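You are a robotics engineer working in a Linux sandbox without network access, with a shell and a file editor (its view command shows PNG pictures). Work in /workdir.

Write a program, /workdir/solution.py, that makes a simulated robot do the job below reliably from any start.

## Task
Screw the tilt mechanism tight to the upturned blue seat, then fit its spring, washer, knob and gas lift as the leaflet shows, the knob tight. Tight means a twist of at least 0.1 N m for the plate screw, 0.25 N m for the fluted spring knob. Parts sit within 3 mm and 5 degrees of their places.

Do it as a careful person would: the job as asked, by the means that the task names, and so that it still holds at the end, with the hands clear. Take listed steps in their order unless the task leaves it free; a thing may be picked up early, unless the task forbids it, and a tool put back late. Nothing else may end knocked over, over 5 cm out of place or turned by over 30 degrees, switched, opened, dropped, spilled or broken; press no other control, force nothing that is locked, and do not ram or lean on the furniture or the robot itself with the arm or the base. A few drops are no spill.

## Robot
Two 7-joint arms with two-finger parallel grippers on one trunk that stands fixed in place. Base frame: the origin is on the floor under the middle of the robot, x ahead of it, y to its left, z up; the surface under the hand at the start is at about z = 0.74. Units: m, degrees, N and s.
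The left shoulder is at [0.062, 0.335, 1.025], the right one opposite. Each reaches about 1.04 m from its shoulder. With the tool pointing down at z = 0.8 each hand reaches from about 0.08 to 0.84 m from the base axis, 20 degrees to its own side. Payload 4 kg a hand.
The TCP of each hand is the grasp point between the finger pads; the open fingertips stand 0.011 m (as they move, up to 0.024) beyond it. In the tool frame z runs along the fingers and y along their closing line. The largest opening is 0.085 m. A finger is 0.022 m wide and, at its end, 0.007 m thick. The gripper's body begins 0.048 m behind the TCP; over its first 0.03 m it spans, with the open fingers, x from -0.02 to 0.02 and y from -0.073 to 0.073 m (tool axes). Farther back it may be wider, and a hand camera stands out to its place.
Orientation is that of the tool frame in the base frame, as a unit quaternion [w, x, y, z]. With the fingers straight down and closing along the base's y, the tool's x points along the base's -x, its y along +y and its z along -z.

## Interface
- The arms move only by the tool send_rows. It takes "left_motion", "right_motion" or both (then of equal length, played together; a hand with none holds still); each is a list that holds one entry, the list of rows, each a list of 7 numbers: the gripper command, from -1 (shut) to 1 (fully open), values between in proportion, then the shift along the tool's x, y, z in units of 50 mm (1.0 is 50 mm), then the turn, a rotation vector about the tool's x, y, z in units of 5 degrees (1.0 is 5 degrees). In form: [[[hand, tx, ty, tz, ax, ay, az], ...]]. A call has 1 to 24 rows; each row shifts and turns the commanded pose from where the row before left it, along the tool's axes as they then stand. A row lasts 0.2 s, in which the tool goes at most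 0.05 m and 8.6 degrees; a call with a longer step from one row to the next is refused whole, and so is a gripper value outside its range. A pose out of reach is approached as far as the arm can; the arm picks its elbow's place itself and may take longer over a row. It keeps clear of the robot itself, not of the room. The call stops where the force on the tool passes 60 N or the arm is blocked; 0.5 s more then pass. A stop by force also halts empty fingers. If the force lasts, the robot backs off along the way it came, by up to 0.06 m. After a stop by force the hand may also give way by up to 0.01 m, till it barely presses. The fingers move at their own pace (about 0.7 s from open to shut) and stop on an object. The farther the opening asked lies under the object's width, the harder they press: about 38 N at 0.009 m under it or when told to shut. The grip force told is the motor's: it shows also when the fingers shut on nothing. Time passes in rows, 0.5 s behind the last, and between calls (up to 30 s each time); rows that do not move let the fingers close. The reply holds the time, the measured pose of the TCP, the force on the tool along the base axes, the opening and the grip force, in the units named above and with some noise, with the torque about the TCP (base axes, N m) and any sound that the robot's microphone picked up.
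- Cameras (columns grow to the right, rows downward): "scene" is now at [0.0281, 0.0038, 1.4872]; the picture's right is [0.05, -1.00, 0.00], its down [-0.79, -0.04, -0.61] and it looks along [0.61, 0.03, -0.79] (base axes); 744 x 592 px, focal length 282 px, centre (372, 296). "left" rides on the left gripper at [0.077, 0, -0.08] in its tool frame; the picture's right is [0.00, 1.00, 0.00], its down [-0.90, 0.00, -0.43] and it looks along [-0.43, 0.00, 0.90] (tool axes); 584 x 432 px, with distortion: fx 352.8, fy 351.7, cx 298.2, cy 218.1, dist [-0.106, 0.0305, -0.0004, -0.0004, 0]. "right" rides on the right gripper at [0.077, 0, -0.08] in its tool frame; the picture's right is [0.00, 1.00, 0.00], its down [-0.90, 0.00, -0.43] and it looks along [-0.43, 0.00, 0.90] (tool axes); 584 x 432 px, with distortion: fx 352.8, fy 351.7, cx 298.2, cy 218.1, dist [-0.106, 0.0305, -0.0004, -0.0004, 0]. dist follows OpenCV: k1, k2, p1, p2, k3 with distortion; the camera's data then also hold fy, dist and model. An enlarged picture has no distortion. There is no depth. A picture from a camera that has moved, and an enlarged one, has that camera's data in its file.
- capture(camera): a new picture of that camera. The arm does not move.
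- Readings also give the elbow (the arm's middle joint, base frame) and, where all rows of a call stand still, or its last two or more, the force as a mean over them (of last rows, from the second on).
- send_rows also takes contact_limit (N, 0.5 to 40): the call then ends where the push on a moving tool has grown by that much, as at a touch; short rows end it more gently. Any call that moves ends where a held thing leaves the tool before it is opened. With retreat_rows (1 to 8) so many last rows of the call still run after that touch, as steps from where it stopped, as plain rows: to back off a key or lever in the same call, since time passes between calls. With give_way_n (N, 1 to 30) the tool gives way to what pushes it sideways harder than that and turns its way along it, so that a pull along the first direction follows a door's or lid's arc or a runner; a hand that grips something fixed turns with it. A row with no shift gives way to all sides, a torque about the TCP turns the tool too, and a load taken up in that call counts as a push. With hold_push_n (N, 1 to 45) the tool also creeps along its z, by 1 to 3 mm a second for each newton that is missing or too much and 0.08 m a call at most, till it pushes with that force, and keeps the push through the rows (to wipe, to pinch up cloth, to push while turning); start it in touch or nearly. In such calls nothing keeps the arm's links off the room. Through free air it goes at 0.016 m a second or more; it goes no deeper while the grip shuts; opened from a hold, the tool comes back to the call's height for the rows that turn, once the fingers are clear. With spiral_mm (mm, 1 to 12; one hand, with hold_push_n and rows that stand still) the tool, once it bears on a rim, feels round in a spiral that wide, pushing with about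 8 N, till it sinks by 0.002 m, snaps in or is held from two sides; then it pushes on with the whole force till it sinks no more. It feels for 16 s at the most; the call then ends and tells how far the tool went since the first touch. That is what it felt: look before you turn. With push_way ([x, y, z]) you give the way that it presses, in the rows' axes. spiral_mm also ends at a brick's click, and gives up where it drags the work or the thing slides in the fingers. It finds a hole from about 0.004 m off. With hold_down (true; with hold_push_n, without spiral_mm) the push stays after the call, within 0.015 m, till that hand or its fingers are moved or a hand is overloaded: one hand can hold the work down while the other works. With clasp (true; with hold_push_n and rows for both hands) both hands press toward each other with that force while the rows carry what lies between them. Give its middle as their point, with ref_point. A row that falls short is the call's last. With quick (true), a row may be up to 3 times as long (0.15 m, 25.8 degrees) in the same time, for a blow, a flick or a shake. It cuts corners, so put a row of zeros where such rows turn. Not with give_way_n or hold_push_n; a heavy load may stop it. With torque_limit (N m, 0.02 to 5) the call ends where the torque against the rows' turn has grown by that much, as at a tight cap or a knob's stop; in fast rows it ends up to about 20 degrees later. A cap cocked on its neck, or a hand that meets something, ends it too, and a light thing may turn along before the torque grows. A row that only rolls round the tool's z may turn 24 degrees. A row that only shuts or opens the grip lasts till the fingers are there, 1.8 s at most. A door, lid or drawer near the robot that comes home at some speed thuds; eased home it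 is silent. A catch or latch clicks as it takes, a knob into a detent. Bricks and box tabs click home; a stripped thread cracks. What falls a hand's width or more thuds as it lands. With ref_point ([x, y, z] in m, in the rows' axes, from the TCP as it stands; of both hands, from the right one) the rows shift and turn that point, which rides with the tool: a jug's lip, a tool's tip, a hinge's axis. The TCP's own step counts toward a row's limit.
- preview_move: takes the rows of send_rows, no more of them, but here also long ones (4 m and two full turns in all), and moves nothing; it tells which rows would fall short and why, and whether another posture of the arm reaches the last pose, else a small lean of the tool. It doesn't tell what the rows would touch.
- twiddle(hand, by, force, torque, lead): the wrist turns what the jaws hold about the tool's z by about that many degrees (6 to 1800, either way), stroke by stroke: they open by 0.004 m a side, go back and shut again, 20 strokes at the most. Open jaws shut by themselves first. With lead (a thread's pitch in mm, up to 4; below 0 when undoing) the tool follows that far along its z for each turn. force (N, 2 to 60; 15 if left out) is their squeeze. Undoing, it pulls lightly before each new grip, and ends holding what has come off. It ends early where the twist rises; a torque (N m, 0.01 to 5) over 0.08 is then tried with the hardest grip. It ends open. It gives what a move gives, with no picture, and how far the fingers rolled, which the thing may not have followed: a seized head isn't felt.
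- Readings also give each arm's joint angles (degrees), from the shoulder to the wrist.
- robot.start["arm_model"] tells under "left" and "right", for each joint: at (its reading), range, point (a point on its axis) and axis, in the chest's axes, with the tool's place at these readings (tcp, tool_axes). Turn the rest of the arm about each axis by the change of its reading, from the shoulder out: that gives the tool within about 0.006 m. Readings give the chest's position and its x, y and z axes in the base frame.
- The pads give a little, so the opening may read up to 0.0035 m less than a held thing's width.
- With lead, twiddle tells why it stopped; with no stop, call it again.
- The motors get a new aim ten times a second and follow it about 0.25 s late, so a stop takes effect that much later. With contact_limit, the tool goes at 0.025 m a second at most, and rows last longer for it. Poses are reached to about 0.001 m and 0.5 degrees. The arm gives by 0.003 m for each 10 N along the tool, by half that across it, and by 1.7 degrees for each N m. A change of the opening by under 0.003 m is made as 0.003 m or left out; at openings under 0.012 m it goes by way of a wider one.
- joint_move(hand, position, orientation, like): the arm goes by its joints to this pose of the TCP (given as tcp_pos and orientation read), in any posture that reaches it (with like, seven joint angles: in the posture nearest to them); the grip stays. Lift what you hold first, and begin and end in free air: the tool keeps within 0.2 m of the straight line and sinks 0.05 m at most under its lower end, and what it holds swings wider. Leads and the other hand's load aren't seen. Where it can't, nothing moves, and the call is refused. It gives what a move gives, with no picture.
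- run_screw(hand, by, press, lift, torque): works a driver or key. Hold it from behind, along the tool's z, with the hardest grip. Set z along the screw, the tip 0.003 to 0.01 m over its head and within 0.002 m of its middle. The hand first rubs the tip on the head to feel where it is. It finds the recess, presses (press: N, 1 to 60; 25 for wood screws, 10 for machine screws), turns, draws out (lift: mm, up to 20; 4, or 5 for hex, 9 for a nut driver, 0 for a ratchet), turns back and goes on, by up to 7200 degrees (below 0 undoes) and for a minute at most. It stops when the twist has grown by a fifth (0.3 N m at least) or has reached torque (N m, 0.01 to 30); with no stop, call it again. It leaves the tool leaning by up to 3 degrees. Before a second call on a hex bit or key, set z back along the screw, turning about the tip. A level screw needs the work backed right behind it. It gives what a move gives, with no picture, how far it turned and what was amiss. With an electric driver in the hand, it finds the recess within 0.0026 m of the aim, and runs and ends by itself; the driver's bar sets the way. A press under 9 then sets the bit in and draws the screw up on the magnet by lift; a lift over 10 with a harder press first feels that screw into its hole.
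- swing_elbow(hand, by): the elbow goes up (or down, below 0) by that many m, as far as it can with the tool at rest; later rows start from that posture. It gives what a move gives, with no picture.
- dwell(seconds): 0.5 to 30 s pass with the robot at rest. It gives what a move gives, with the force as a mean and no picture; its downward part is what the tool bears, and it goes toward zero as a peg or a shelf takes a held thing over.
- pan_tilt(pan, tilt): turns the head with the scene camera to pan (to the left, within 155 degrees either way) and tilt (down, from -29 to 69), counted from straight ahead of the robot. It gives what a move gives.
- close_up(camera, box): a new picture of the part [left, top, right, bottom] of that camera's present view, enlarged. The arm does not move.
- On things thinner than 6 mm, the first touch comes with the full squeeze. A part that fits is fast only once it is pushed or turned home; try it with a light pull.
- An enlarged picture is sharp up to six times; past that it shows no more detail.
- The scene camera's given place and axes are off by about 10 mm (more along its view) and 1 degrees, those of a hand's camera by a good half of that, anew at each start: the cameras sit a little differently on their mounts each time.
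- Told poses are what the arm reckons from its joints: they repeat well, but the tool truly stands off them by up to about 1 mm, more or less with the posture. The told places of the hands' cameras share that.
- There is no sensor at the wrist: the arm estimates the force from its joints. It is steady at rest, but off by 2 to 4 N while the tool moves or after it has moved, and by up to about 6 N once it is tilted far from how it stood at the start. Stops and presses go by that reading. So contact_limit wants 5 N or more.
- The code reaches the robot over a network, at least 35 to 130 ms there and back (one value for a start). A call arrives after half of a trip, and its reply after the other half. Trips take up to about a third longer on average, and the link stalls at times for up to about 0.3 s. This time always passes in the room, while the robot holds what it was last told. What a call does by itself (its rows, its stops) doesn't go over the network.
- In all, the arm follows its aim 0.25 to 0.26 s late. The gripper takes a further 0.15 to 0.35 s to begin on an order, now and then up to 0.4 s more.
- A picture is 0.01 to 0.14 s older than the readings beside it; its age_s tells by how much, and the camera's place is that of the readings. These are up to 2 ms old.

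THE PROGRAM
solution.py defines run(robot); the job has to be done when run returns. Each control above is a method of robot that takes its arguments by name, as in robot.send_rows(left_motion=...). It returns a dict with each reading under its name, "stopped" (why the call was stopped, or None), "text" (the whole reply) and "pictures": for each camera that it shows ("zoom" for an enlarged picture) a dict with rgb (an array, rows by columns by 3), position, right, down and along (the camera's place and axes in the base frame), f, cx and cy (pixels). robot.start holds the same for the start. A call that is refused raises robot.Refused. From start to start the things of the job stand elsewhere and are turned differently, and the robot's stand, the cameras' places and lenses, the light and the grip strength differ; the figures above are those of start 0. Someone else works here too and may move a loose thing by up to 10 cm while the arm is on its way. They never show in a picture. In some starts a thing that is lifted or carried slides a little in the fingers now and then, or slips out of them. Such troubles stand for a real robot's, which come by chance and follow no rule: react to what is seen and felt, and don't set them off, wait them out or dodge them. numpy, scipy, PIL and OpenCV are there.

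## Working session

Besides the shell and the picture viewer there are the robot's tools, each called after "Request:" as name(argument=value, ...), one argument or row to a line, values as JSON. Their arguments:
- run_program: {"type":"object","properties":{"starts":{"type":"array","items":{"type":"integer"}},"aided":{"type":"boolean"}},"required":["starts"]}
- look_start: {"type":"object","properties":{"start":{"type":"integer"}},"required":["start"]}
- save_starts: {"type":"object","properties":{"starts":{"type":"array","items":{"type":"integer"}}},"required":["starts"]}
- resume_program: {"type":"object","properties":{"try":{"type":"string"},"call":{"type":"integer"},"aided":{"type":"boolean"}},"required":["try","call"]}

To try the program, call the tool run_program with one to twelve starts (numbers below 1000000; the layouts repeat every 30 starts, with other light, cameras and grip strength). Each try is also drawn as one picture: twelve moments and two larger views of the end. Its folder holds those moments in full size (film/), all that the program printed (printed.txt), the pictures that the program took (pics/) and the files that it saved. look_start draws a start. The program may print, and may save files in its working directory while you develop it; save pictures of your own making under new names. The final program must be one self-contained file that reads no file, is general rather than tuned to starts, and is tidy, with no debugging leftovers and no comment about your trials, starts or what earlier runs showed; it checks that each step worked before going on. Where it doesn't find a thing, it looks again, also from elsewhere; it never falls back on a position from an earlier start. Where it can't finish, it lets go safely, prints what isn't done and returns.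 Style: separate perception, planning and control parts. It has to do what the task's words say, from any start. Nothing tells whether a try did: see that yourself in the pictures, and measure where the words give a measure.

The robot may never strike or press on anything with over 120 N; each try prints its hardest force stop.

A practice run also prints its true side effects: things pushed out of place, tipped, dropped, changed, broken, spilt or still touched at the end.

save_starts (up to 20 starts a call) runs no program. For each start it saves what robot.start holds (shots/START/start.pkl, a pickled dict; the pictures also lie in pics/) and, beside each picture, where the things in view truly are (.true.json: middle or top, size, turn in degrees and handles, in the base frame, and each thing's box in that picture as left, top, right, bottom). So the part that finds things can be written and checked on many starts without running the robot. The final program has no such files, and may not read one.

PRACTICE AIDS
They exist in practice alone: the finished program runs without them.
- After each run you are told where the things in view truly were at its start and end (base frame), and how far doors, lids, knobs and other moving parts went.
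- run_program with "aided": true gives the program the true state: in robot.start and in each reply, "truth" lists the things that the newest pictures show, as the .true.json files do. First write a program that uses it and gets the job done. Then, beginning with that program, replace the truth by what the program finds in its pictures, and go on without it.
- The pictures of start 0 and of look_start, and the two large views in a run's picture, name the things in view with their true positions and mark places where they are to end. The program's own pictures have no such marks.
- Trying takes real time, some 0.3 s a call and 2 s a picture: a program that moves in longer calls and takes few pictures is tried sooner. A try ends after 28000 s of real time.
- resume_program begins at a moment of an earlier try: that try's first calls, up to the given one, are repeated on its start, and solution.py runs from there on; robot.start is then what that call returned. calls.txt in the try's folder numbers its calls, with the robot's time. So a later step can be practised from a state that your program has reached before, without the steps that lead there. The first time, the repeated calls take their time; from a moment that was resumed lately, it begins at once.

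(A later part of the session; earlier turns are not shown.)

```bash
cd /workdir && ls && wc -l src/* && cat build.sh && cat src/f_job.py
```

```text
__pycache__
build.sh
dev
old
pics
runs
shots
solution.py
src
start0
tab.py
   222 src/a1_geometry.py
    31 src/a2_shapes.py
   255 src/b1_view.py
    44 src/b2_calibrate.py
   203 src/b3_models.py
   303 src/b4_find.py
    93 src/c1_kin.py
   221 src/c2_world.py
   179 src/c3_grips.py
   179 src/d_control.py
   348 src/e_worker.py
   556 src/f_job.py
  2634 total
#!/bin/bash
# usage: build.sh [extra files...]
cd /workdir; cat src/[a-z]*.py "$@" > solution.py; python3 -m py_compile solution.py && wc -l solution.py


# ======================================================================================
# The job
# ======================================================================================

BOARD_TOP, SEAT_TOP = TABLE + 0.009, TABLE + 0.055
# The scores by colour that call for a closer look at once, and for want of anything better.
LIKELY, POSSIBLE = 0.7, 0.35
# For each kind, the least evidence of edges that convinces.
CONVINCING = {SCREW: 0.23, SPRING: 0.45, WASHER: 0.55, KNOB: 0.45}
# Heights in the mechanism's frame at which the feet of the parts come to rest on the stud.
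ON_STUD = {SPRING: 0.028, WASHER: 0.0695, KNOB: 0.0835}
SCREW_LOOSE, SCREW_TIGHT, KNOB_TIGHT, LIFT_HOME = -0.012, -0.017, 0.076, 0.028
# A fit that breaks down on a bad picture is a mishap like any other.
MISHAPS = (Failure, ArithmeticError, LookupError, ValueError)


class Job:
    """The steps of the leaflet, each of which checks its own result."""

    def __init__(self, robot):
        self.link, self.world = Link(robot), World()
        self.workers = {side: Worker(Arm(self.link, side, robot.start["arm_model"][side]), self.world)
                        for side in ("left", "right")}
        self.reaches = {side: worker.reach for side, worker in self.workers.items()}
        self.seat = self.mechanism = self.board = self.driver = self.lift = None
        self.tray = self.bare_seat = None
        self.screws, self.driven, self.tight, self.last_seen = {}, set(), set(), {}

    def use(self, side):
        """That arm's worker, with the other arm out of the way."""
        for other, worker in self.workers.items():
            if other != side:
                worker.park()
        return self.workers[side]

    def nearest(self, point):
        def effort(worker):
            return norm(point - worker.arm.kinematics.shoulder) + 0.1 * worker.parked + worker.holding
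        return self.use(min(self.workers.values(), key=effort).arm.side)

    def insist(self, step, *arguments, times=5):
        """Does a step, and does it again after each mishap."""
        for left in reversed(range(times)):
            try:
                return step(*arguments)
            except MISHAPS as failure:
                print(f"Mishap: {failure}.")
                if self.mechanism and self.mechanism.fitted:
                    self.mechanism.sure = False
                for worker in self.workers.values():
                    worker.recover()
                if not left:
                    raise

    # ---- Getting to know the table ----

    def get_ready(self):
        for worker in self.workers.values():
            calibrated = worker.arm.calibrate()
            worker.arm.jaws(WIDEST)
            worker.park()
            if not (calibrated or worker.arm.calibrate()):
                raise Failure(f"the {worker.arm.side} camera does not show the fingers")

    def look_round(self):
        view = self.link.overview(np.array(lattice((0.42, 0.95), (-0.6, 0.68), (TABLE, 1.0))))
        self.world.things.clear()

        def spot(kind, centre, half_y, yaws=(0,)):
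            places = grid(centre, 0.24, half_y, 0.006)
            pose, score = likely_poses([view], kind, places, [turn(UP, yaw) for yaw in yaws])[0]
            if score < 0.35:
                raise Failure(f"the {kind.name} is not to be seen")
            return self.world.add(kind, pose)

        self.seat = spot(SEAT, np.array([0.68, 0.05, SEAT_TOP]), 0.4)
        left, right = (level(self.seat.pose.p + side * 0.4 * Y, BOARD_TOP) for side in (1, -1))
        self.mechanism = spot(MECHANISM, left, 0.24, range(-30, 31, 10))
        self.lift = spot(GAS_LIFT, left, 0.24)
        self.board = spot(PARTS_BOARD, right, 0.24, (-8, 0, 8))
        self.driver = spot(DRIVER, right - 0.003 * UP, 0.24)

    def locate(self, side, thing, distance, yaw, outline=None, **options):
        """Finds one of the large things from above or in front, and again if it was far off."""
        kind, worker = thing.kind, self.use(side)
        for half, enough in ((0.07, 0.56), (0.07, 0.52), (0.13, 0.48), (0.07, 0.42)):
            views = worker.survey(thing.middle, distance, [(0.05, 0.02), (-0.05, 0.02)], [()],
                                  subject=thing, **options)
            pose, merit = find_level(views, kind, thing.pose, half, yaw, outline)
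            if merit > 0.42:
                shift, thing.pose = norm(pose.p - thing.pose.p), pose
                if shift < 0.05 and merit > enough:
                    thing.sure = True
                    return
            else:
                distance += 0.04
        raise Failure(f"the {kind.name} was not found")

    def locate_standing(self, side, thing):
        self.locate(side, thing, 0.28, 10 * (thing.kind is DRIVER),
                    above(thing.kind, HOLDERS[thing.kind] + 0.002), pitches=(40, 30, 20))
        if thing.pose.p[2] < SEAT_TOP:
            self.world.surround(thing)

    def map_table(self):
        rough = self.seat.pose.p
        self.locate("left", self.seat, 0.35, 10)
        for thing in self.world.things[1:]:
            thing.pose = thing.pose.shifted(self.seat.pose.p - rough)
        self.locate_standing("left", self.lift)
        self.locate("left", self.mechanism, 0.33, 20)
        self.locate_standing("right", self.driver)
        self.locate("right", self.board, 0.3, 15)
        self.world.surround(self.seat)
        self.world.surround(self.mechanism)
        self.tray = self.mechanism.pose

    # ---- The small parts ----

    def loose(self, kind):
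        return [thing for thing in self.world.all(kind) if not thing.fitted]

    def examine(self, kind, point, way=1):
        """Looks closely for a small thing near a point and notes it in the world."""
        offsets = way * (0.04 + kind.radius) * np.array([[1, -0.2], [0, 1], [-1, -0.2]])
        for share in (1.0, 0.6, 0.3):
            try:
                views = self.nearest(point).survey(point, 0.13 + 2.5 * kind.radius, share * offsets,
                                                   [(point, kind.radius + 0.018)])
                break
            except Failure:
                continue
        else:
            return
        views = [view.without(self.world.screens(decoys=False)) for view in views]
        find = functools.partial(find_round, views, kind, ground=self.world.ground,
                                 holes=self.board.pose(RACK_HOLES) if kind is SCREW else ())
        pose, merit = find(point)
        if np.abs(pose(kind.middle) - point).max() > 0.006:
            pose, merit = max((pose, merit), find(pose(kind.middle)), key=lambda result: result[1])
        known = [norm(pose(kind.middle) - thing.middle) for thing in self.world.all(kind)]
        if merit > CONVINCING[kind] and min(known, default=1.0) > 0.005:
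            self.world.add(kind, pose).sure = True

    def scan(self, stand, kinds):
        """What may be small things round a place: (score, kind, middle) for each."""
        stand = level(stand, min(self.world.ground(stand), SEAT_TOP))
        tiles = [(stand + offset, 0.056) for offset in lattice((-0.045, 0.045), (-0.06, 0.06), [0])]
        try:
            views = self.nearest(stand).survey(stand + 0.02 * UP, 0.23, [(0, 0.015)], tiles)
        except Failure:
            return []
        views = [view.without(self.world.screens()) for view in views]
        places = grid(stand, 0.09, 0.12, 0.003)
        places[..., 2] = self.world.ground(places)
        return [(score, kind, pose(kind.middle)) for kind in kinds for pose, score in likely_poses(
            views, kind, places - (kind is SCREW) * 0.007 * UP, [np.eye(3)], 3 * LOOSE_PARTS[kind])]

    def search(self, wanted, near, farthest):
        """Scans the table outward from a point till all that is wanted has been found."""
        stands = grid(near, 0.42, 1.1, 0.14).reshape(-1, 3)
        local = self.seat.pose.inverse()(stands)
        stands = stands[(np.abs(local[:, 0] + 0.04) < 0.2) & (np.abs(local[:, 1] + 0.05) < 0.6)]
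        sightings, tried = [], {kind: [] for kind in wanted}

        def missing():
            return [kind for kind, count in wanted.items() if len(self.loose(kind)) < count]

        def follow_up(least):
            for score, kind, point in sorted(sightings, key=lambda s: (-s[1].radius, -s[0])):
                others = joined(*(t.shape for t in self.world.things if t.kind in LOOSE_PARTS))
                if (score > least and kind in missing() and distance(others, point) > 0.004
                        and all(norm(point - other) > 0.008 for other in tried[kind])):
                    tried[kind].append(point)
                    self.examine(kind, point)

        for stand in sorted(stands[norm(stands - near) < farthest], key=lambda s: norm(s - near)):
            if missing():
                sightings += self.scan(stand, missing())
                follow_up(LIKELY)
        follow_up(POSSIBLE)

    def at_hand(self, kind):
        """The loose things of a kind, looked for anew where they may have moved."""
        for thing in self.loose(kind):
            if not thing.sure:
                self.world.things.remove(thing)
                self.last_seen[kind], before = thing.middle, self.loose(kind)
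                self.examine(kind, level(thing.middle, self.world.ground(thing.middle) + kind.width / 2),
                             (-1) ** len(thing.failed))
                if self.loose(kind) == before:
                    self.search({kind: len(before) + 1}, self.last_seen[kind], 0.22)
                for found in self.loose(kind)[len(before):]:
                    found.failed, found.moves = thing.failed, thing.moves
        if not self.loose(kind):
            self.search({kind: 1}, self.last_seen.get(kind, self.board.pose.p), 1.2)
        if not self.loose(kind):
            raise Failure(f"no {kind.name} was found")
        return self.loose(kind)

    def pick(self, plan):
        """Takes a small thing as planned, after a last look whether it is still there."""
        worker, thing = self.use(plan.side), plan.thing
        worker.spread(max(plan.grip.opening, 0.04))
        worker.travel(plan.take.shifted(0.035 * UP), [plan.take])
        view = worker.arm.look(thing.middle, thing.kind.radius + 0.015)
        pose, merit = find_near([view], thing.kind.outline, thing.pose, [3, 3, 0.5], 0.8)
        if None not in thing.failed and (merit < 0.2 or norm(pose.p - thing.pose.p) > 3.5 * MM):
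            thing.sure = False
            thing.failed.append(None)
            raise Failure(f"the {thing.kind.name} is not where it was")
        worker.take(thing, plan.grip, plan.take)
        worker.arm.shift(0.02 * UP, pace=0.25)
        return worker

    def fetch(self, kind, goal, rise):
        """Has one of the arms hold a thing ready for the goal; returns its worker and its plan."""
        for _ in range(8):
            things = self.at_hand(kind)
            in_the_way = [thing for thing in things if norm(thing.middle - goal.p) < 0.035]
            plan, final = plan_fitting(self.reaches, self.world, in_the_way or things, goal, rise)
            if plan is None:
                for thing in things:
                    thing.sure = False
                    thing.failed.append(None)
                raise Failure(f"no way was found to take the {kind.name}")
            worker = self.pick(plan)
            if final:
                return worker, plan
            worker.set_down(plan.leave)
            plan.thing.failed.clear()
            plan.thing.moves += 1
        raise Failure(f"the {kind.name} does not come to lie well")

    def fit_into(self, worker, tool, mouth, radius, find, depth, enough):
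        """Brings the load's foot into, or over, something of the mechanism whose mouth is given."""
        tool = self.mechanism.pose.inverse() @ tool
        for hops in (worker.HOPS[:1], worker.HOPS[:7], worker.HOPS[:7], worker.HOPS):
            self.track()
            self.use(worker.arm.side)
            mechanism = self.mechanism.pose
            hover = (mechanism @ tool).shifted((mouth[2] + 0.014 - (tool @ worker.held).p[2]) * UP)
            views = worker.glimpse(mechanism(mouth), radius, hover, [mechanism @ tool])
            pose, merit = find(views, mechanism)
            if merit > 0.45:
                self.note_shift(pose.p - mechanism.p)
            elif len(hops) == 1:
                self.mechanism.sure = False
                continue
            target = (pose if merit > 0.35 else mechanism)(mouth)
            worker.check_load()
            goal = worker.tool_for(target - enough * UP)
            if room(worker.obstacles, laden_cloud(worker.grip.width), goal) < 0:
                raise Failure(f"the {worker.load.kind.name} has turned in the fingers")
            worker.travel(worker.tool_for(target + 0.012 * UP), [goal])
            if worker.insert(target, worker.clear_depth(target, enough + 1.5 * MM, depth), enough, hops):
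                return
            self.mechanism.sure &= len(hops) == 1
        raise Failure(f"the {worker.load.kind.name} does not go in")

    # ---- The mechanism ----

    def over_holes(self, thing):
        """Views from straight over the two near holes of the seat or the mechanism."""
        worker = self.use("right" if self.workers["left"].load is self.lift else "left")
        return [view.without(joined(*(grown(screw.shape, 4 * MM) for screw in self.screws.values())))
                for hole in thing.pose(HOLES[2:])
                for view in worker.survey(hole, 0.17, [(0, 0)], [(hole, 0.03)], (-25, -35, -15), thing)]

    def measure(self, thing, *outlines):
        """Measures the seat or the mechanism closely; returns the views."""
        views = self.over_holes(thing)
        pose, merit = find_flat(views, thing.pose, *outlines)
        thing.sure = merit > 0.4
        if not thing.sure:
            raise Failure(f"the {thing.kind.name} is not where it was")
        thing.pose = pose
        return views

    def note_shift(self, offset):
        """Takes note that some part of the work was seen off its place."""
        if norm(offset[:2]) > 3.5 * MM:
            self.world.shift_work(Pose(level(offset, 0)))
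            self.mechanism.sure = False

    def track(self):
        """Measures the work anew if it may have slid; only two screws tie the mechanism to the seat."""
        mechanism = self.mechanism
        if mechanism.sure:
            return
        pose, merit = find_flat(self.over_holes(mechanism), mechanism.pose, plate_edges)
        if merit < 0.55:
            views = self.nearest(mechanism.middle).survey(
                mechanism.middle, 0.33, [(0.05, 0.02), (-0.05, 0.02)], [()], subject=mechanism)
            pose, merit = find_level(views, MECHANISM, mechanism.pose, 0.11, 15, by_colour=False)
        if len(self.screws) < 2 and (merit < 0.42 or norm(pose(HOLES) - mechanism.pose(HOLES)).max() > 0.004):
            mechanism.fitted = False
            raise Failure("the mechanism has slid")
        if merit < 0.35:
            raise Failure("the seat is not where it was")
        self.world.shift_work(pose @ mechanism.pose.inverse())
        mechanism.sure = True

    def carry_mechanism(self, goal):
        """Lifts the mechanism to the goal, or swings it there round a screw that stands in it."""
        worker, mechanism = self.use("left"), self.mechanism
        grip = min(MECHANISM_GRIPS, key=lambda g: g.cost + worker.reach.strain(self.seat.pose @ g.tool))
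        take, leave = mechanism.pose @ grip.tool, goal @ grip.tool
        worker.travel(take.shifted(0.09 * UP), [take, leave.shifted(0.03 * UP), leave])
        _, merit = find_near([worker.arm.look()], MECHANISM.outline, mechanism.pose, [4, 4, 0], 1.2)
        if merit < 0.3:
            mechanism.sure = False
            raise Failure("the tilt mechanism is not where it was")
        worker.take(mechanism, grip, take)
        if self.screws:
            worker.slide(goal, HOLES[min(self.screws)])
        else:
            worker.arm.shift(0.012 * UP, pace=0.15, within=5 * MM)
            worker.set_down(goal @ worker.held.inverse(), HOLES)
        mechanism.pose = Pose(level(mechanism.pose.p, goal.p[2]), turn(UP, mechanism.pose.yaw))

    def seat_under(self, views):
        """Finds the seat with the mechanism on it; tells whether that could be done."""
        pose = self.bare_seat and find_weave(*self.bare_seat, views, self.mechanism.pose)
        self.seat.pose, self.seat.sure = pose or self.seat.pose, bool(pose)
        return self.seat.sure

    def mount_mechanism(self):
        """Sets the mechanism on the seat, again and again till its holes lie over the seat's."""
        mechanism, seat, aim = self.mechanism, self.seat, Pose()
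        if not mechanism.sure:
            mechanism.pose = Pose(level(mechanism.pose.p, max(BOARD_TOP, height_at(
                seat.shape, mechanism.pose.p))), turn(UP, mechanism.pose.yaw))
            self.locate("left", mechanism, 0.33, 40)
        for tolerance in (0.8, 0.8, 0.9, 1.0, 1.0, 1.1, 1.2, 1.3, 1.3):
            on_seat = mechanism.pose.p[2] > SEAT_TOP - 0.01
            if not on_seat:
                if not seat.sure:
                    self.locate("left", seat, 0.35, 10)
                self.bare_seat = self.measure(seat, insert_edges), seat.pose
            views = self.measure(mechanism, plate_edges, all_hole_edges)
            if on_seat and not self.seat_under(views):
                self.carry_mechanism(seat.pose if self.screws else self.tray)
                continue
            miss = seat.pose.inverse() @ mechanism.pose
            worst = norm(miss(HOLES) - HOLES).max()
            if worst < tolerance * MM:
                mechanism.fitted = seat.fitted = True
                return
            if worst < 3 * MM:
                aim = aim @ Pose().toward(miss.inverse(), 0.5)
            self.carry_mechanism(seat.pose @ aim)
        raise Failure("the mechanism's holes do not meet the seat's")

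    # ---- The screws ----

    def over_screw(self, index, spread):
        head = self.mechanism.pose(HOLES[index] + 0.008 * UP)
        return self.nearest(head).survey(head, 0.15, [(spread, 0), (-spread, 0)], [(head, 0.027)],
                                         subject=self.screws[index])

    def screw_height(self, views, index):
        """How high a screw's tip is over the seat (None if unseen) and how far its head is aside."""
        plate, merit = find_hole(views, self.mechanism.pose, HOLES[index], empty=False)
        if merit < 0.35:
            plate = self.mechanism.pose
            self.mechanism.sure &= len(self.screws) == len(HOLES)
        feet = [pose(HOLES[index] + SCREW_LOOSE * UP) for pose in (plate, self.mechanism.pose)]
        pose, merit = find_near(views, head_edges, Pose(feet[0]), [8, 8, 9], 0.9)
        askew = min(norm((pose.p - foot)[:2]) for foot in feet)
        if askew > 2.8 * MM or norm((pose.p - feet[1])[:2]) > 3.5 * MM:
            self.note_shift(plate.p - self.mechanism.pose.p)
        if merit < 0.5 or askew > 6 * MM:
            self.mechanism.sure = False
            return None, askew
        self.screws[index].pose = pose
        return pose.p[2] - plate.p[2], askew

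    def screw_stands(self, index):
        """Whether the screw stands on its thread; one that is not in its hole is a loose part again."""
        screw, unseen = self.screws[index], 0
        for spread in (0.035, 0.025, 0.045, 0.035):
            self.track()
            height, askew = self.screw_height(self.over_screw(index, spread), index)
            screw.fitted = height is not None and height < SCREW_LOOSE + 0.006
            unseen += not screw.fitted
            if unseen == 2:
                break
            if screw.fitted and self.mechanism.sure:
                sunk = index not in self.driven and height < SCREW_LOOSE - 0.003
                if askew < 2.8 * MM and not sunk:
                    break
                foot = self.mechanism.pose(HOLES[index] + (SCREW_TIGHT if sunk else height) * UP)
                self.nearest(foot).reseat(screw, foot, sunk * (SCREW_LOOSE - SCREW_TIGHT + MM))
        if not screw.fitted:
            self.screws.pop(index).sure = False
        return screw.fitted

    def place_screw(self, index):
        if not self.mechanism.fitted:
            self.mount_mechanism()
        self.track()
        if index not in self.screws:
            hole = HOLES[index]
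            worker, plan = self.fetch(SCREW, Pose(self.mechanism.pose(hole - 0.006 * UP)), 0.024)
            bore = level(self.mechanism.pose.inverse()(self.seat.pose(hole)), PLATE_THICKNESS)
            self.fit_into(worker, plan.leave, bore, 0.005, functools.partial(find_hole, hole=hole),
                          0.014, 0.0055)
            worker.release()
            self.screws[index], plan.thing.fitted = plan.thing, True
            plan.thing.pose = Pose(self.mechanism.pose(hole + SCREW_LOOSE * UP))
        if not self.screw_stands(index):
            raise Failure("the screw does not stand in its hole")

    def take_standing(self, side, thing, grip, turns):
        """Has an arm hold the driver or the gas lift, drawn out of its holder from the side."""
        worker = self.use(side)
        if worker.holding:
            return worker
        self.locate_standing(side, thing)
        poses = [thing.pose @ Pose(R=turn(UP, a)) for a in turns]
        tool = plan_turn(worker.reach, self.world.obstacles(thing), grip, poses, 0.08)
        worker.spread(grip.opening)
        worker.travel(tool.shifted(-0.07 * unit(level(tool.axis, 0))), [tool, tool.shifted(0.1 * UP)])
        outline = above(thing.kind, 0.066)
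        _, merit = find_near([worker.arm.look()], outline, thing.pose, [5, 5, 0.5], 1.5)
        if merit < 0.42:
            raise Failure(f"the {thing.kind.name} is not where it was")
        worker.take(thing, grip, tool)
        worker.arm.shift(0.08 * UP, pace=0.25, within=5 * MM)
        return worker

    def drive_screw(self, index):
        screw, clicked = self.screws[index], False
        for hop in [0 * UP] * 3 + Worker.HOPS[1:7]:
            self.track()
            worker = self.take_standing("right", self.driver, DRIVER_GRIP, [0])
            head = screw.pose(SCREW.length * UP)
            tool = worker.side_for(head, head, 0.008)
            hover = tool.shifted(0.016 * UP)
            height, _ = self.screw_height(worker.glimpse(head, 0.008, hover, [tool]), index)
            if height is None:
                if not self.screw_stands(index):
                    return
                height = screw.pose.p[2] - self.mechanism.pose.p[2]
                self.use("right").travel(hover, [tool])
            if clicked and height < SCREW_TIGHT + 2.2 * MM:
                return self.tight.add(index)
            worker.check_load()
            self.driven.add(index)
            clicked = worker.drive(screw.pose(SCREW.length * UP) + 0.7 * hop)
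        raise Failure("the driver does not tighten the screw")

    def return_driver(self):
        if self.workers["right"].holding:
            self.use("right").put_back()

    def fasten_mechanism(self):
        for _ in range(3):
            for index in (3, 0, 1, 2):
                if index not in self.screws:
                    self.insist(self.place_screw, index, times=8)
            for index in (0, 3, 1, 2):
                if index not in self.tight:
                    self.insist(self.drive_screw, index, times=3)
            self.insist(self.return_driver, times=3)
            if len(self.tight) == len(HOLES):
                return
        raise Failure("the screws do not stay in their holes")

    # ---- Spring, washer, knob and gas lift ----

    def proud(self, thing, foot):
        """By how much a part on the mechanism is seen to stand higher than it should."""
        kind, goal = thing.kind, Pose(self.mechanism.pose(foot))
        middle = goal(kind.middle)
        views = self.nearest(middle).survey(middle, 0.15 + 1.5 * kind.radius, [(0.05, 0), (-0.05, 0)],
                                            [(middle, kind.radius + 0.02)], (15, 30, 0, 40, -15), thing)
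        pose, merit = find_near(views, kind.outline, goal, [7, 7, 12], 1.2)
        thing.sure = merit > 0.35
        thing.pose = pose if thing.sure else goal
        return pose.p[2] - goal.p[2] if thing.sure else np.inf

    def put_on_stud(self, kind):
        self.track()
        foot = level(STUD_TOP, ON_STUD[kind])
        depth = STUD_TOP[2] - foot[2]
        worker, plan = self.fetch(kind, Pose(self.mechanism.pose(foot)), depth + 0.014)
        self.fit_into(worker, plan.leave, STUD_TOP, 0.004, find_stud, depth + 0.004, depth - 0.005)
        worker.release()
        if self.proud(plan.thing, foot) > 0.004:
            raise Failure(f"the {kind.name} has not gone down the stud")
        plan.thing.fitted = True

    def tighten_knob(self):
        self.track()
        knob = self.world.all(KNOB)[0]
        for _ in range(4):
            side, grip, stroke = plan_stroke(self.reaches, self.world.obstacles(knob), knob.pose.p)
            travel = knob.pose.p[2] - self.mechanism.pose.p[2] - KNOB_TIGHT
            firm = self.use(side).wind(grip, stroke, max(travel, 0))
            if self.proud(knob, level(STUD_TOP, KNOB_TIGHT)) < 2.5 * MM and firm:
                return
        raise Failure("the knob does not come tight")

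    def fit_lift(self):
        self.track()
        worker = self.take_standing("left", self.lift, LIFT_GRIP, range(-45, 46, 15))
        foot = level(SOCKET_TOP, LIFT_HOME)
        tool = worker.side_for(self.mechanism.pose(foot), self.mechanism.pose(SOCKET_TOP), 0.016)
        self.fit_into(worker, tool, SOCKET_TOP, 0.016, find_socket, 0.033, 0.022)
        worker.arm.press(25, 2)
        worker.release()
        if self.proud(self.lift, foot) > 0.006:
            raise Failure("the gas lift has not gone home")
        self.lift.fitted = True

    def steps(self):
        insist = self.insist
        return [
            ("finding the parts", lambda: [insist(step, times=3) for step in (
                self.get_ready, self.look_round, self.map_table)]),
            ("putting the mechanism on the seat", lambda: insist(self.mount_mechanism)),
            ("finding the small parts", lambda: insist(self.search, LOOSE_PARTS, self.board.pose.p, 0.3)),
            ("screwing the mechanism tight", self.fasten_mechanism),
            ("fitting the spring", lambda: insist(self.put_on_stud, SPRING)),
            ("fitting the washer", lambda: insist(self.put_on_stud, WASHER)),
            ("fitting the knob", lambda: insist(self.put_on_stud, KNOB)),
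            ("tightening the knob", lambda: insist(self.tighten_knob, times=3)),
            ("fitting the gas lift", lambda: insist(self.fit_lift))]

    def stand_clear(self):
        for worker in self.workers.values():
            actions = [worker.recover, worker.let_go, worker.park]
            if worker.tall_load:
                actions.insert(1, worker.put_back)
            for action in actions:
                try:
                    action()
                except MISHAPS as failure:
                    print(f"While drawing back: {failure}.")


def run(robot):
    job = Job(robot)
    steps = job.steps()
    try:
        while steps:
            steps[0][1]()
            print(f"Done: {steps.pop(0)[0]}.")
    except MISHAPS as failure:
        print(f"Gave up: {failure}. Not done: {'; '.join(name for name, _ in steps)}.")
    finally:
        job.stand_clear()
```

```bash
cd /workdir && cat src/e_worker.py
```

```text
class Worker:
    """An arm that knows the world: it travels, looks at things, takes them and puts them down."""

    HOPS = [radius * MM * heading(a) for radius, step in ((0, 360), (1.7, 60), (3.2, 30))
            for a in range(0, 360, step)]

    def __init__(self, arm, world):
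        self.arm, self.world = arm, world
        self.reach = Reach(arm.kinematics)
        self.load = self.grip = self.held = self.source = self.home = None
        self.parked = False

    @property
    def obstacles(self):
        return self.world.obstacles(self.load)

    @property
    def cloud(self):
        return laden_cloud(self.arm.opening, self.load and self.load.kind, self.held)

    @property
    def tall_load(self):
        return self.holding and self.load.kind in HOLDERS

    @property
    def holding(self):
        return (self.load is not None
                and abs(self.arm.opening - self.grip.width) < 4.2 * MM + 0.08 * self.grip.width)

    # ---- Travelling ----

    def travel(self, goal, then=()):
        """Goes round all obstacles to the goal, in a posture that suits the poses to follow."""
        self.parked = False
        if self._go(goal, then):
            return
        for height, poses in itertools.product((1.19, 1.11)[not self.tall_load:], (then, then[:1], ())):
            high = self.reach.transit(goal, height)
            for route in routes(self.obstacles, self.cloud, high, goal):
                postures = self.reach.postures_for([high, *route, *poses], self.arm.posture)
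                if postures:
                    self._rise(height)
                    if self._swing(high, postures) and self._go(goal, (), strict=False):
                        return
        raise Failure(f"the {self.arm.side} arm finds no way")

    def _go(self, goal, then, strict=True):
        arm, pace = self.arm, 0.6 if self.load else 0.85
        for route in routes(self.obstacles, self.cloud, arm.pose, goal):
            easy = not strict or self.reach.follows(arm.posture, [arm.pose, *route, *then])
            if easy and arm.can_follow(route) and (not then or arm.can_follow([*route, *then])):
                for leg in (route[:1], route[1:-1], route[-1:]):
                    if any(np.array(arm.pose.gap(leg[-1])) > (MM, 0.5)):
                        arm.move(*leg, pace=pace)
                return True
        return False

    def _rise(self, height):
        pose = self.arm.pose
        goals = [self.reach.transit(pose, height), Pose(level(pose.p, height), pose.R)]
        if not self.tall_load:
            goals.append(self.reach.transit(straightened(pose), height))
        if pose.p[2] > height - 0.02 or any(self._go(goal, (), strict=False) for goal in goals):
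            return
        for _ in range(3):
            pose = self.arm.pose
            self.arm.send(self.arm.rows([Pose(level(pose.p, height), pose.R)], 0.5), contact_limit=20)
        if self.arm.pose.p[2] < 1.03:
            raise Failure(f"the {self.arm.side} arm cannot rise")

    def _swing(self, pose, postures):
        """Takes up one of the postures, in small steps if need be; tells whether it did."""
        if any(self.arm.swing_to(pose, posture) for posture in postures):
            return True
        for posture in postures:
            halts = self.reach.halts(self.arm.posture[0], posture)
            if (self._clear([self.arm.pose, *(halt for halt, _ in halts)], 0.028)
                    and all(self.arm.swing_to(*halt) for halt in halts)):
                return True
        return False

    def _clear(self, poses, gap):
        obstacles, cloud = self.obstacles, self.cloud
        return all(room(obstacles, cloud, pose) > gap for pose in between(poses, 0.01, 8))

    def spread(self, opening):
        """Sets the empty jaws, rising first where they lack the room for it."""
        pose, before = self.arm.pose, self.arm.opening
        if abs(opening - before) < 3 * MM:
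            return
        clouds = [laden_cloud(width) for width in np.linspace(before, opening, 5)[1:]]
        for rise in np.arange(0, 0.3, 0.02) if opening > before else [0]:
            if all(room(self.obstacles, cloud, pose.shifted(rise * UP)) > 0.012 for cloud in clouds):
                break
        if rise:
            self.travel(pose.shifted(rise * UP))
        self.arm.jaws(opening)

    def park(self):
        """Goes out of the other arm's way; a tall load stays upright."""
        if not self.parked:
            side = np.sign(self.arm.kinematics.shoulder[1])
            self.travel(Pose([0.64, 0.52 * side, 1.16], tool_axes(-10 * side, 45)) if self.tall_load
                        else Pose([0.40, 0.47 * side, 1.14], tool_axes(180, -10)))
            self.parked = True

    # ---- Looking ----

    def survey(self, point, distance, offsets, shots, pitches=(-25, -10, -40, 5), subject=None):
        """Views from a few stands round a point; shots lists the (point, half) to take at each."""
        if not self.load:
            self.spread(WIDEST)
        poses = self.reach.stands(self.obstacles, self.world.obstacles(self.load, subject), self.cloud,
                                  self.arm.mount, point, 0.025 if subject else 0.01, distance, offsets, pitches)
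        self.travel(poses[0], poses[1:])
        return self._shoot(poses, shots)

    def _shoot(self, poses, shots):
        views = []
        for pose in poses:
            if not self._clear([self.arm.pose, pose], 3 * MM):
                self.travel(pose)
            elif self.arm.pose.gap(pose)[0] > 2 * MM:
                self.arm.move(pose, pace=0.6)
            views += [self.arm.look(*shot) for shot in shots]
        return views

    def _glimpses(self, point, radius, tool):
        carried = joined(*finger_shapes(self.arm.opening), self._burden)
        points = point + np.array(circle(radius, 1.5 * MM, 6))
        return self.reach.glimpses(self.obstacles, self.cloud, self.arm.mount, carried, points, tool)

    @property
    def _burden(self):
        return moved(grown(self.load.kind.shape, MM), self.held)

    def glimpse(self, point, radius, tool, then=()):
        """Two views of a place from near a tool pose, with the fingers and their load left out."""
        poses = self._glimpses(point, radius, tool)
        self.travel([*poses, tool][0], [*poses[1:], tool, *then])
        views = self._shoot(poses, [(point, radius + 0.022)])
        return [view.without(moved(self._burden, pose)) for view, pose in zip(views, poses)]

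    def side_for(self, foot, mouth, radius):
        """The tool pose that has the load's foot at a place, from a side that shows the mouth."""
        rise = (mouth[2] + 0.016 - foot[2]) * UP

        def direct(tool):
            return any(self.reach.follows(self.arm.posture, [self.arm.pose, *route, tool])
                       for route in routes(self.obstacles, self.cloud, self.arm.pose, tool.shifted(rise)))

        return plan_turn(self.reach, self.obstacles, self.grip, turned_round(Pose(foot)), rise[2] + 0.012,
                         [lambda tool: self._glimpses(mouth, radius, tool.shifted(rise)), direct])

    def check_load(self):
        """Looks how the load now sits in the fingers."""
        kind, tool = self.load.kind, self.arm.pose
        if not self.holding:
            raise Failure(f"the {kind.name} has left the fingers")
        pose = tool @ self.held
        middle = level([0, 0], min(self.grip.pivot[2], kind.length) / 2)
        view = self.arm.look(pose(middle), middle[2] + kind.width / 2 + 0.008)
        pose, merit = find_held(view, kind, pose, self.grip.pivot)
        if merit > 0.2:
            self.held = tool.inverse() @ pose

    # ---- Taking and leaving ----

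    def take(self, thing, grip, tool):
        """Closes in from where the hand stands, and grips."""
        arm = self.arm
        thing.sure = False
        thing.failed.append(grip)
        self.grip = grip
        arm.jaws(grip.opening)
        way = tool.p - arm.pose.p
        if norm(way) > 0.03:
            arm.move(tool.shifted(-0.025 * unit(way)), pace=0.4)
        arm.move(tool.shifted(-0.012 * unit(way)), pace=0.3, within=0.5 * MM)
        if arm.feel(tool.p - arm.pose.p, 9, 0.02) and arm.pose.gap(tool)[0] > 3 * MM:
            raise Failure(f"something is in the way of the fingers at the {thing.kind.name}")
        arm.jaws(max(grip.width - 0.014, 0))
        self.load, self.source, self.home = thing, arm.pose, (tool @ grip.tool.inverse()).p
        self.held = Pose(arm.pose.inverse()(tool.p) * [1, 0, 1]) @ grip.tool.inverse()
        if not self.holding:
            raise Failure(f"the {thing.kind.name} was missed")

    def tool_for(self, foot):
        """The tool pose near the present one that has the load upright with its foot there."""
        return Pose(foot, (self.arm.pose @ self.held).levelled().R) @ self.held.inverse()

    @property
    def foot(self):
        return (self.arm.pose @ self.held).p

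    def lower(self, z, speed=0.012):
        """Lowers the load's foot to a height, or till it rests; returns the height reached."""
        for limit, share in ((5.0, 1.0), (6.0, 0.5)):
            way = (z - self.foot[2]) * UP
            if way[2] > -MM or not self.arm.feel(way, limit, share * speed):
                break
        if not self.holding:
            raise Failure(f"the {self.load.kind.name} has left the fingers")
        return self.foot[2]

    def insert(self, mouth, depth, enough, hops, speed=0.008):
        """Taps for a way in round the mouth; tells whether the foot went in far enough."""
        clear, tapped = mouth[2] + 2.5 * MM, mouth[2] - min(depth, 0.008)
        for hop in hops:
            if self.foot[2] < clear - MM:
                self.arm.shift((clear - self.foot[2]) * UP, pace=0.2)
            self.arm.move(self.tool_for(level(mouth + hop, clear)), pace=0.25, within=0.6 * MM)
            self.arm.feel((tapped - self.foot[2]) * UP, 5.0, 0.004)
            if self.foot[2] > mouth[2] + 1.2 * MM:
                self.arm.feel((tapped - self.foot[2]) * UP, 5.0, 0.004)
            if self.foot[2] < mouth[2] - 0.005 and self.lower(mouth[2] - depth, speed) < mouth[2] - enough:
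                return True
            clear = np.clip(self.foot[2] + 2.0 * MM, clear, mouth[2] + 0.006)
        self.arm.shift((mouth[2] + 0.012 - self.foot[2]) * UP, pace=0.2)
        return False

    def clear_depth(self, mouth, least, most):
        """How deep under the mouth the load's foot may go before the hand meets anything."""
        cloud, tool = laden_cloud(self.grip.opening), self.tool_for(mouth)
        depths = np.arange(least, most + 0.25 * MM, 0.5 * MM)
        blocked = [room(self.obstacles, cloud, tool.shifted(-z * UP)) < 1.6 * MM for z in depths[1:]]
        return depths[(blocked + [True]).index(True)]

    def reseat(self, screw, foot, rise):
        """Centres a screw's head over its foot between the jaws, and draws it up by a rise, if any."""
        grip = Grip([0, 0, 23.9 if rise else 21.6], tool_axes(0, 0), 3.0, 11, play=17)
        poses = [Pose(foot, turn(UP, bearing(screw.pose.p - foot) + a))
                 for a in (90, -90, 65, -65, 115, -115, 0, 180)]
        tool = plan_turn(self.reach, self.world.obstacles(screw), grip, poses, 0.035)
        self.spread(grip.opening)
        self.travel(tool.shifted(0.03 * UP), [tool])
        self.grip = grip
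        self.arm.move(tool.shifted(0.008 * UP), pace=0.3, within=0.5 * MM)
        self.arm.feel(tool.p - self.arm.pose.p, 7, 0.005)
        self.arm.jaws(0 if rise else grip.width + 2.5 * MM)
        if rise:
            self.arm.feel(rise * UP, 7, 0.004)
        self.release()

    def drive(self, head):
        """Presses the driver's bit into a screw's head; tells whether the clutch has clicked."""
        arm = self.arm
        self.travel(self.tool_for(head + 0.012 * UP))
        arm.move(self.tool_for(head + 0.003 * UP), pace=0.25, within=0.5 * MM)
        arm.feel(-0.007 * UP, 5, 0.006)
        heights, clicked = [self.foot[2]], False
        while not clicked and (len(heights) < 4 or heights[-4] - heights[-1] > 0.6 * MM):
            clicked = "click" in arm.press(15, 2)["text"]
            heights.append(self.foot[2])
        eased = arm.pose.turned(turn(UP, 4), self.foot).shifted(0.006 * UP)
        clicked |= "click" in arm.send(arm.rows([eased], 0.2))["text"]
        arm.shift(0.02 * UP, pace=0.2, within=0.012)
        return clicked

    def wind(self, grip, stroke, travel):
        """Turns the knob stroke by stroke, following it down; tells whether it came to a firm stop."""
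        arm, turned, stops = self.arm, 0.0, 0
        self.spread(grip.opening)
        self.travel(stroke[0].shifted(0.04 * UP), stroke)
        self.grip = grip
        while stops < 2 and turned < (travel / KNOB_PITCH + 2) * 360:
            poses = [tool.shifted(-min(turned / 360 * KNOB_PITCH, travel) * UP) for tool in stroke]
            arm.move(poses[0], pace=0.4, within=MM)
            if abs(arm.jaws(grip.width - 0.009) - grip.width) > 0.006:
                break
            stopped = arm.send(arm.rows(poses[1:], 0.15 if stops else 0.7), torque_limit=0.5)["stopped"]
            gained = -twist(poses[0], arm.pose) % 360 if stopped else 30 * (len(poses) - 1)
            turned += gained
            stops = (stops + 1 if gained < 25 else 1) if stopped else 0
            arm.jaws(grip.opening)
            arm.move(*poses[int(gained // 30)::-1], pace=1.0)
        self.release()
        return stops == 2

    def release(self):
        """Opens the jaws and draws the hand off."""
        if self.load:
            self.load.pose = self.arm.pose @ self.held
        self.load = None
        self.arm.jaws(self.grip.opening)
        tall = self.grip in (DRIVER_GRIP, LIFT_GRIP)
        away = -0.07 * unit(level(self.arm.pose.axis, 0)) + 0.02 * UP if tall else 0.035 * UP
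        self.arm.shift(away, pace=0.35, within=5 * MM)

    def set_down(self, tool, marks=None):
        """Carries the load to a tool pose, lowers it till it rests, and lets go.

        With marks, points of the load, it is lifted and lowered till they are in their places.
        """
        goal = tool @ self.held
        self.travel(tool.shifted(0.012 * UP), [tool])
        for rise in [0.012] if marks is None else [0.004] * 8:
            self.arm.move(tool.shifted(rise * UP), pace=0.3, within=0.4 * MM)
            self.lower(goal.p[2] - 0.003, 1.5 * rise)
            if marks is not None:
                misses = ((self.arm.pose @ self.held)(marks) - goal(marks)) * [1, 1, 0]
                if norm(misses).max() < 0.5 * MM:
                    break
                tool = tool.shifted(-0.5 * misses.mean(0))
        self.release()

    def slide(self, goal, pivot):
        """Slides the load to the goal while it turns about one of its points, and lets go."""
        start = self.arm.pose @ self.held @ Pose(pivot)
        end = Pose(level(goal(pivot), start.p[2]), goal.R)
        tool = start.inverse() @ self.arm.pose
        self.arm.move(*(pose @ tool for pose in list(between([start, end], 0.01, 3))[1:]),
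                      pace=0.15, within=0.5 * MM, contact_limit=20)
        self.release()

    def put_back(self):
        """Returns the driver or the gas lift to its holder."""
        kind, depth = self.load.kind, HOLDERS[self.load.kind]
        self.travel(self.source.shifted((depth + 0.021) * UP), [self.source])
        self.check_load()
        if not self.insert(self.home + depth * UP, depth + 0.003, depth - 0.009, self.HOPS):
            raise Failure(f"the {kind.name} does not go back into its holder")
        self.release()

    def let_go(self):
        """Lowers whatever is held till it rests, and draws the hand off."""
        if self.holding:
            tool = self.arm.pose
            if self.foot[2] > 0.95:
                over_source = Pose(level(self.source.p, tool.p[2]), tool.R)
                self.arm.send(self.arm.rows([over_source], 0.5), contact_limit=15)
            self.lower(TABLE, 0.025)
        if self.load or self.grip and room(self.world.obstacles(), self.cloud, self.arm.pose) < 0.01:
            self.release()

    def recover(self):
        """After a mishap: a tall thing stays in the hand, any other goes back where it lay."""
        try:
            if self.holding:
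                self.arm.shift(0.02 * UP, pace=0.3, within=5 * MM)
            if self.holding and not self.tall_load:
                self.set_down(self.source)
        except Failure as failure:
            print(f"While drawing back: {failure}.")
        if not self.tall_load:
            self.let_go()
```

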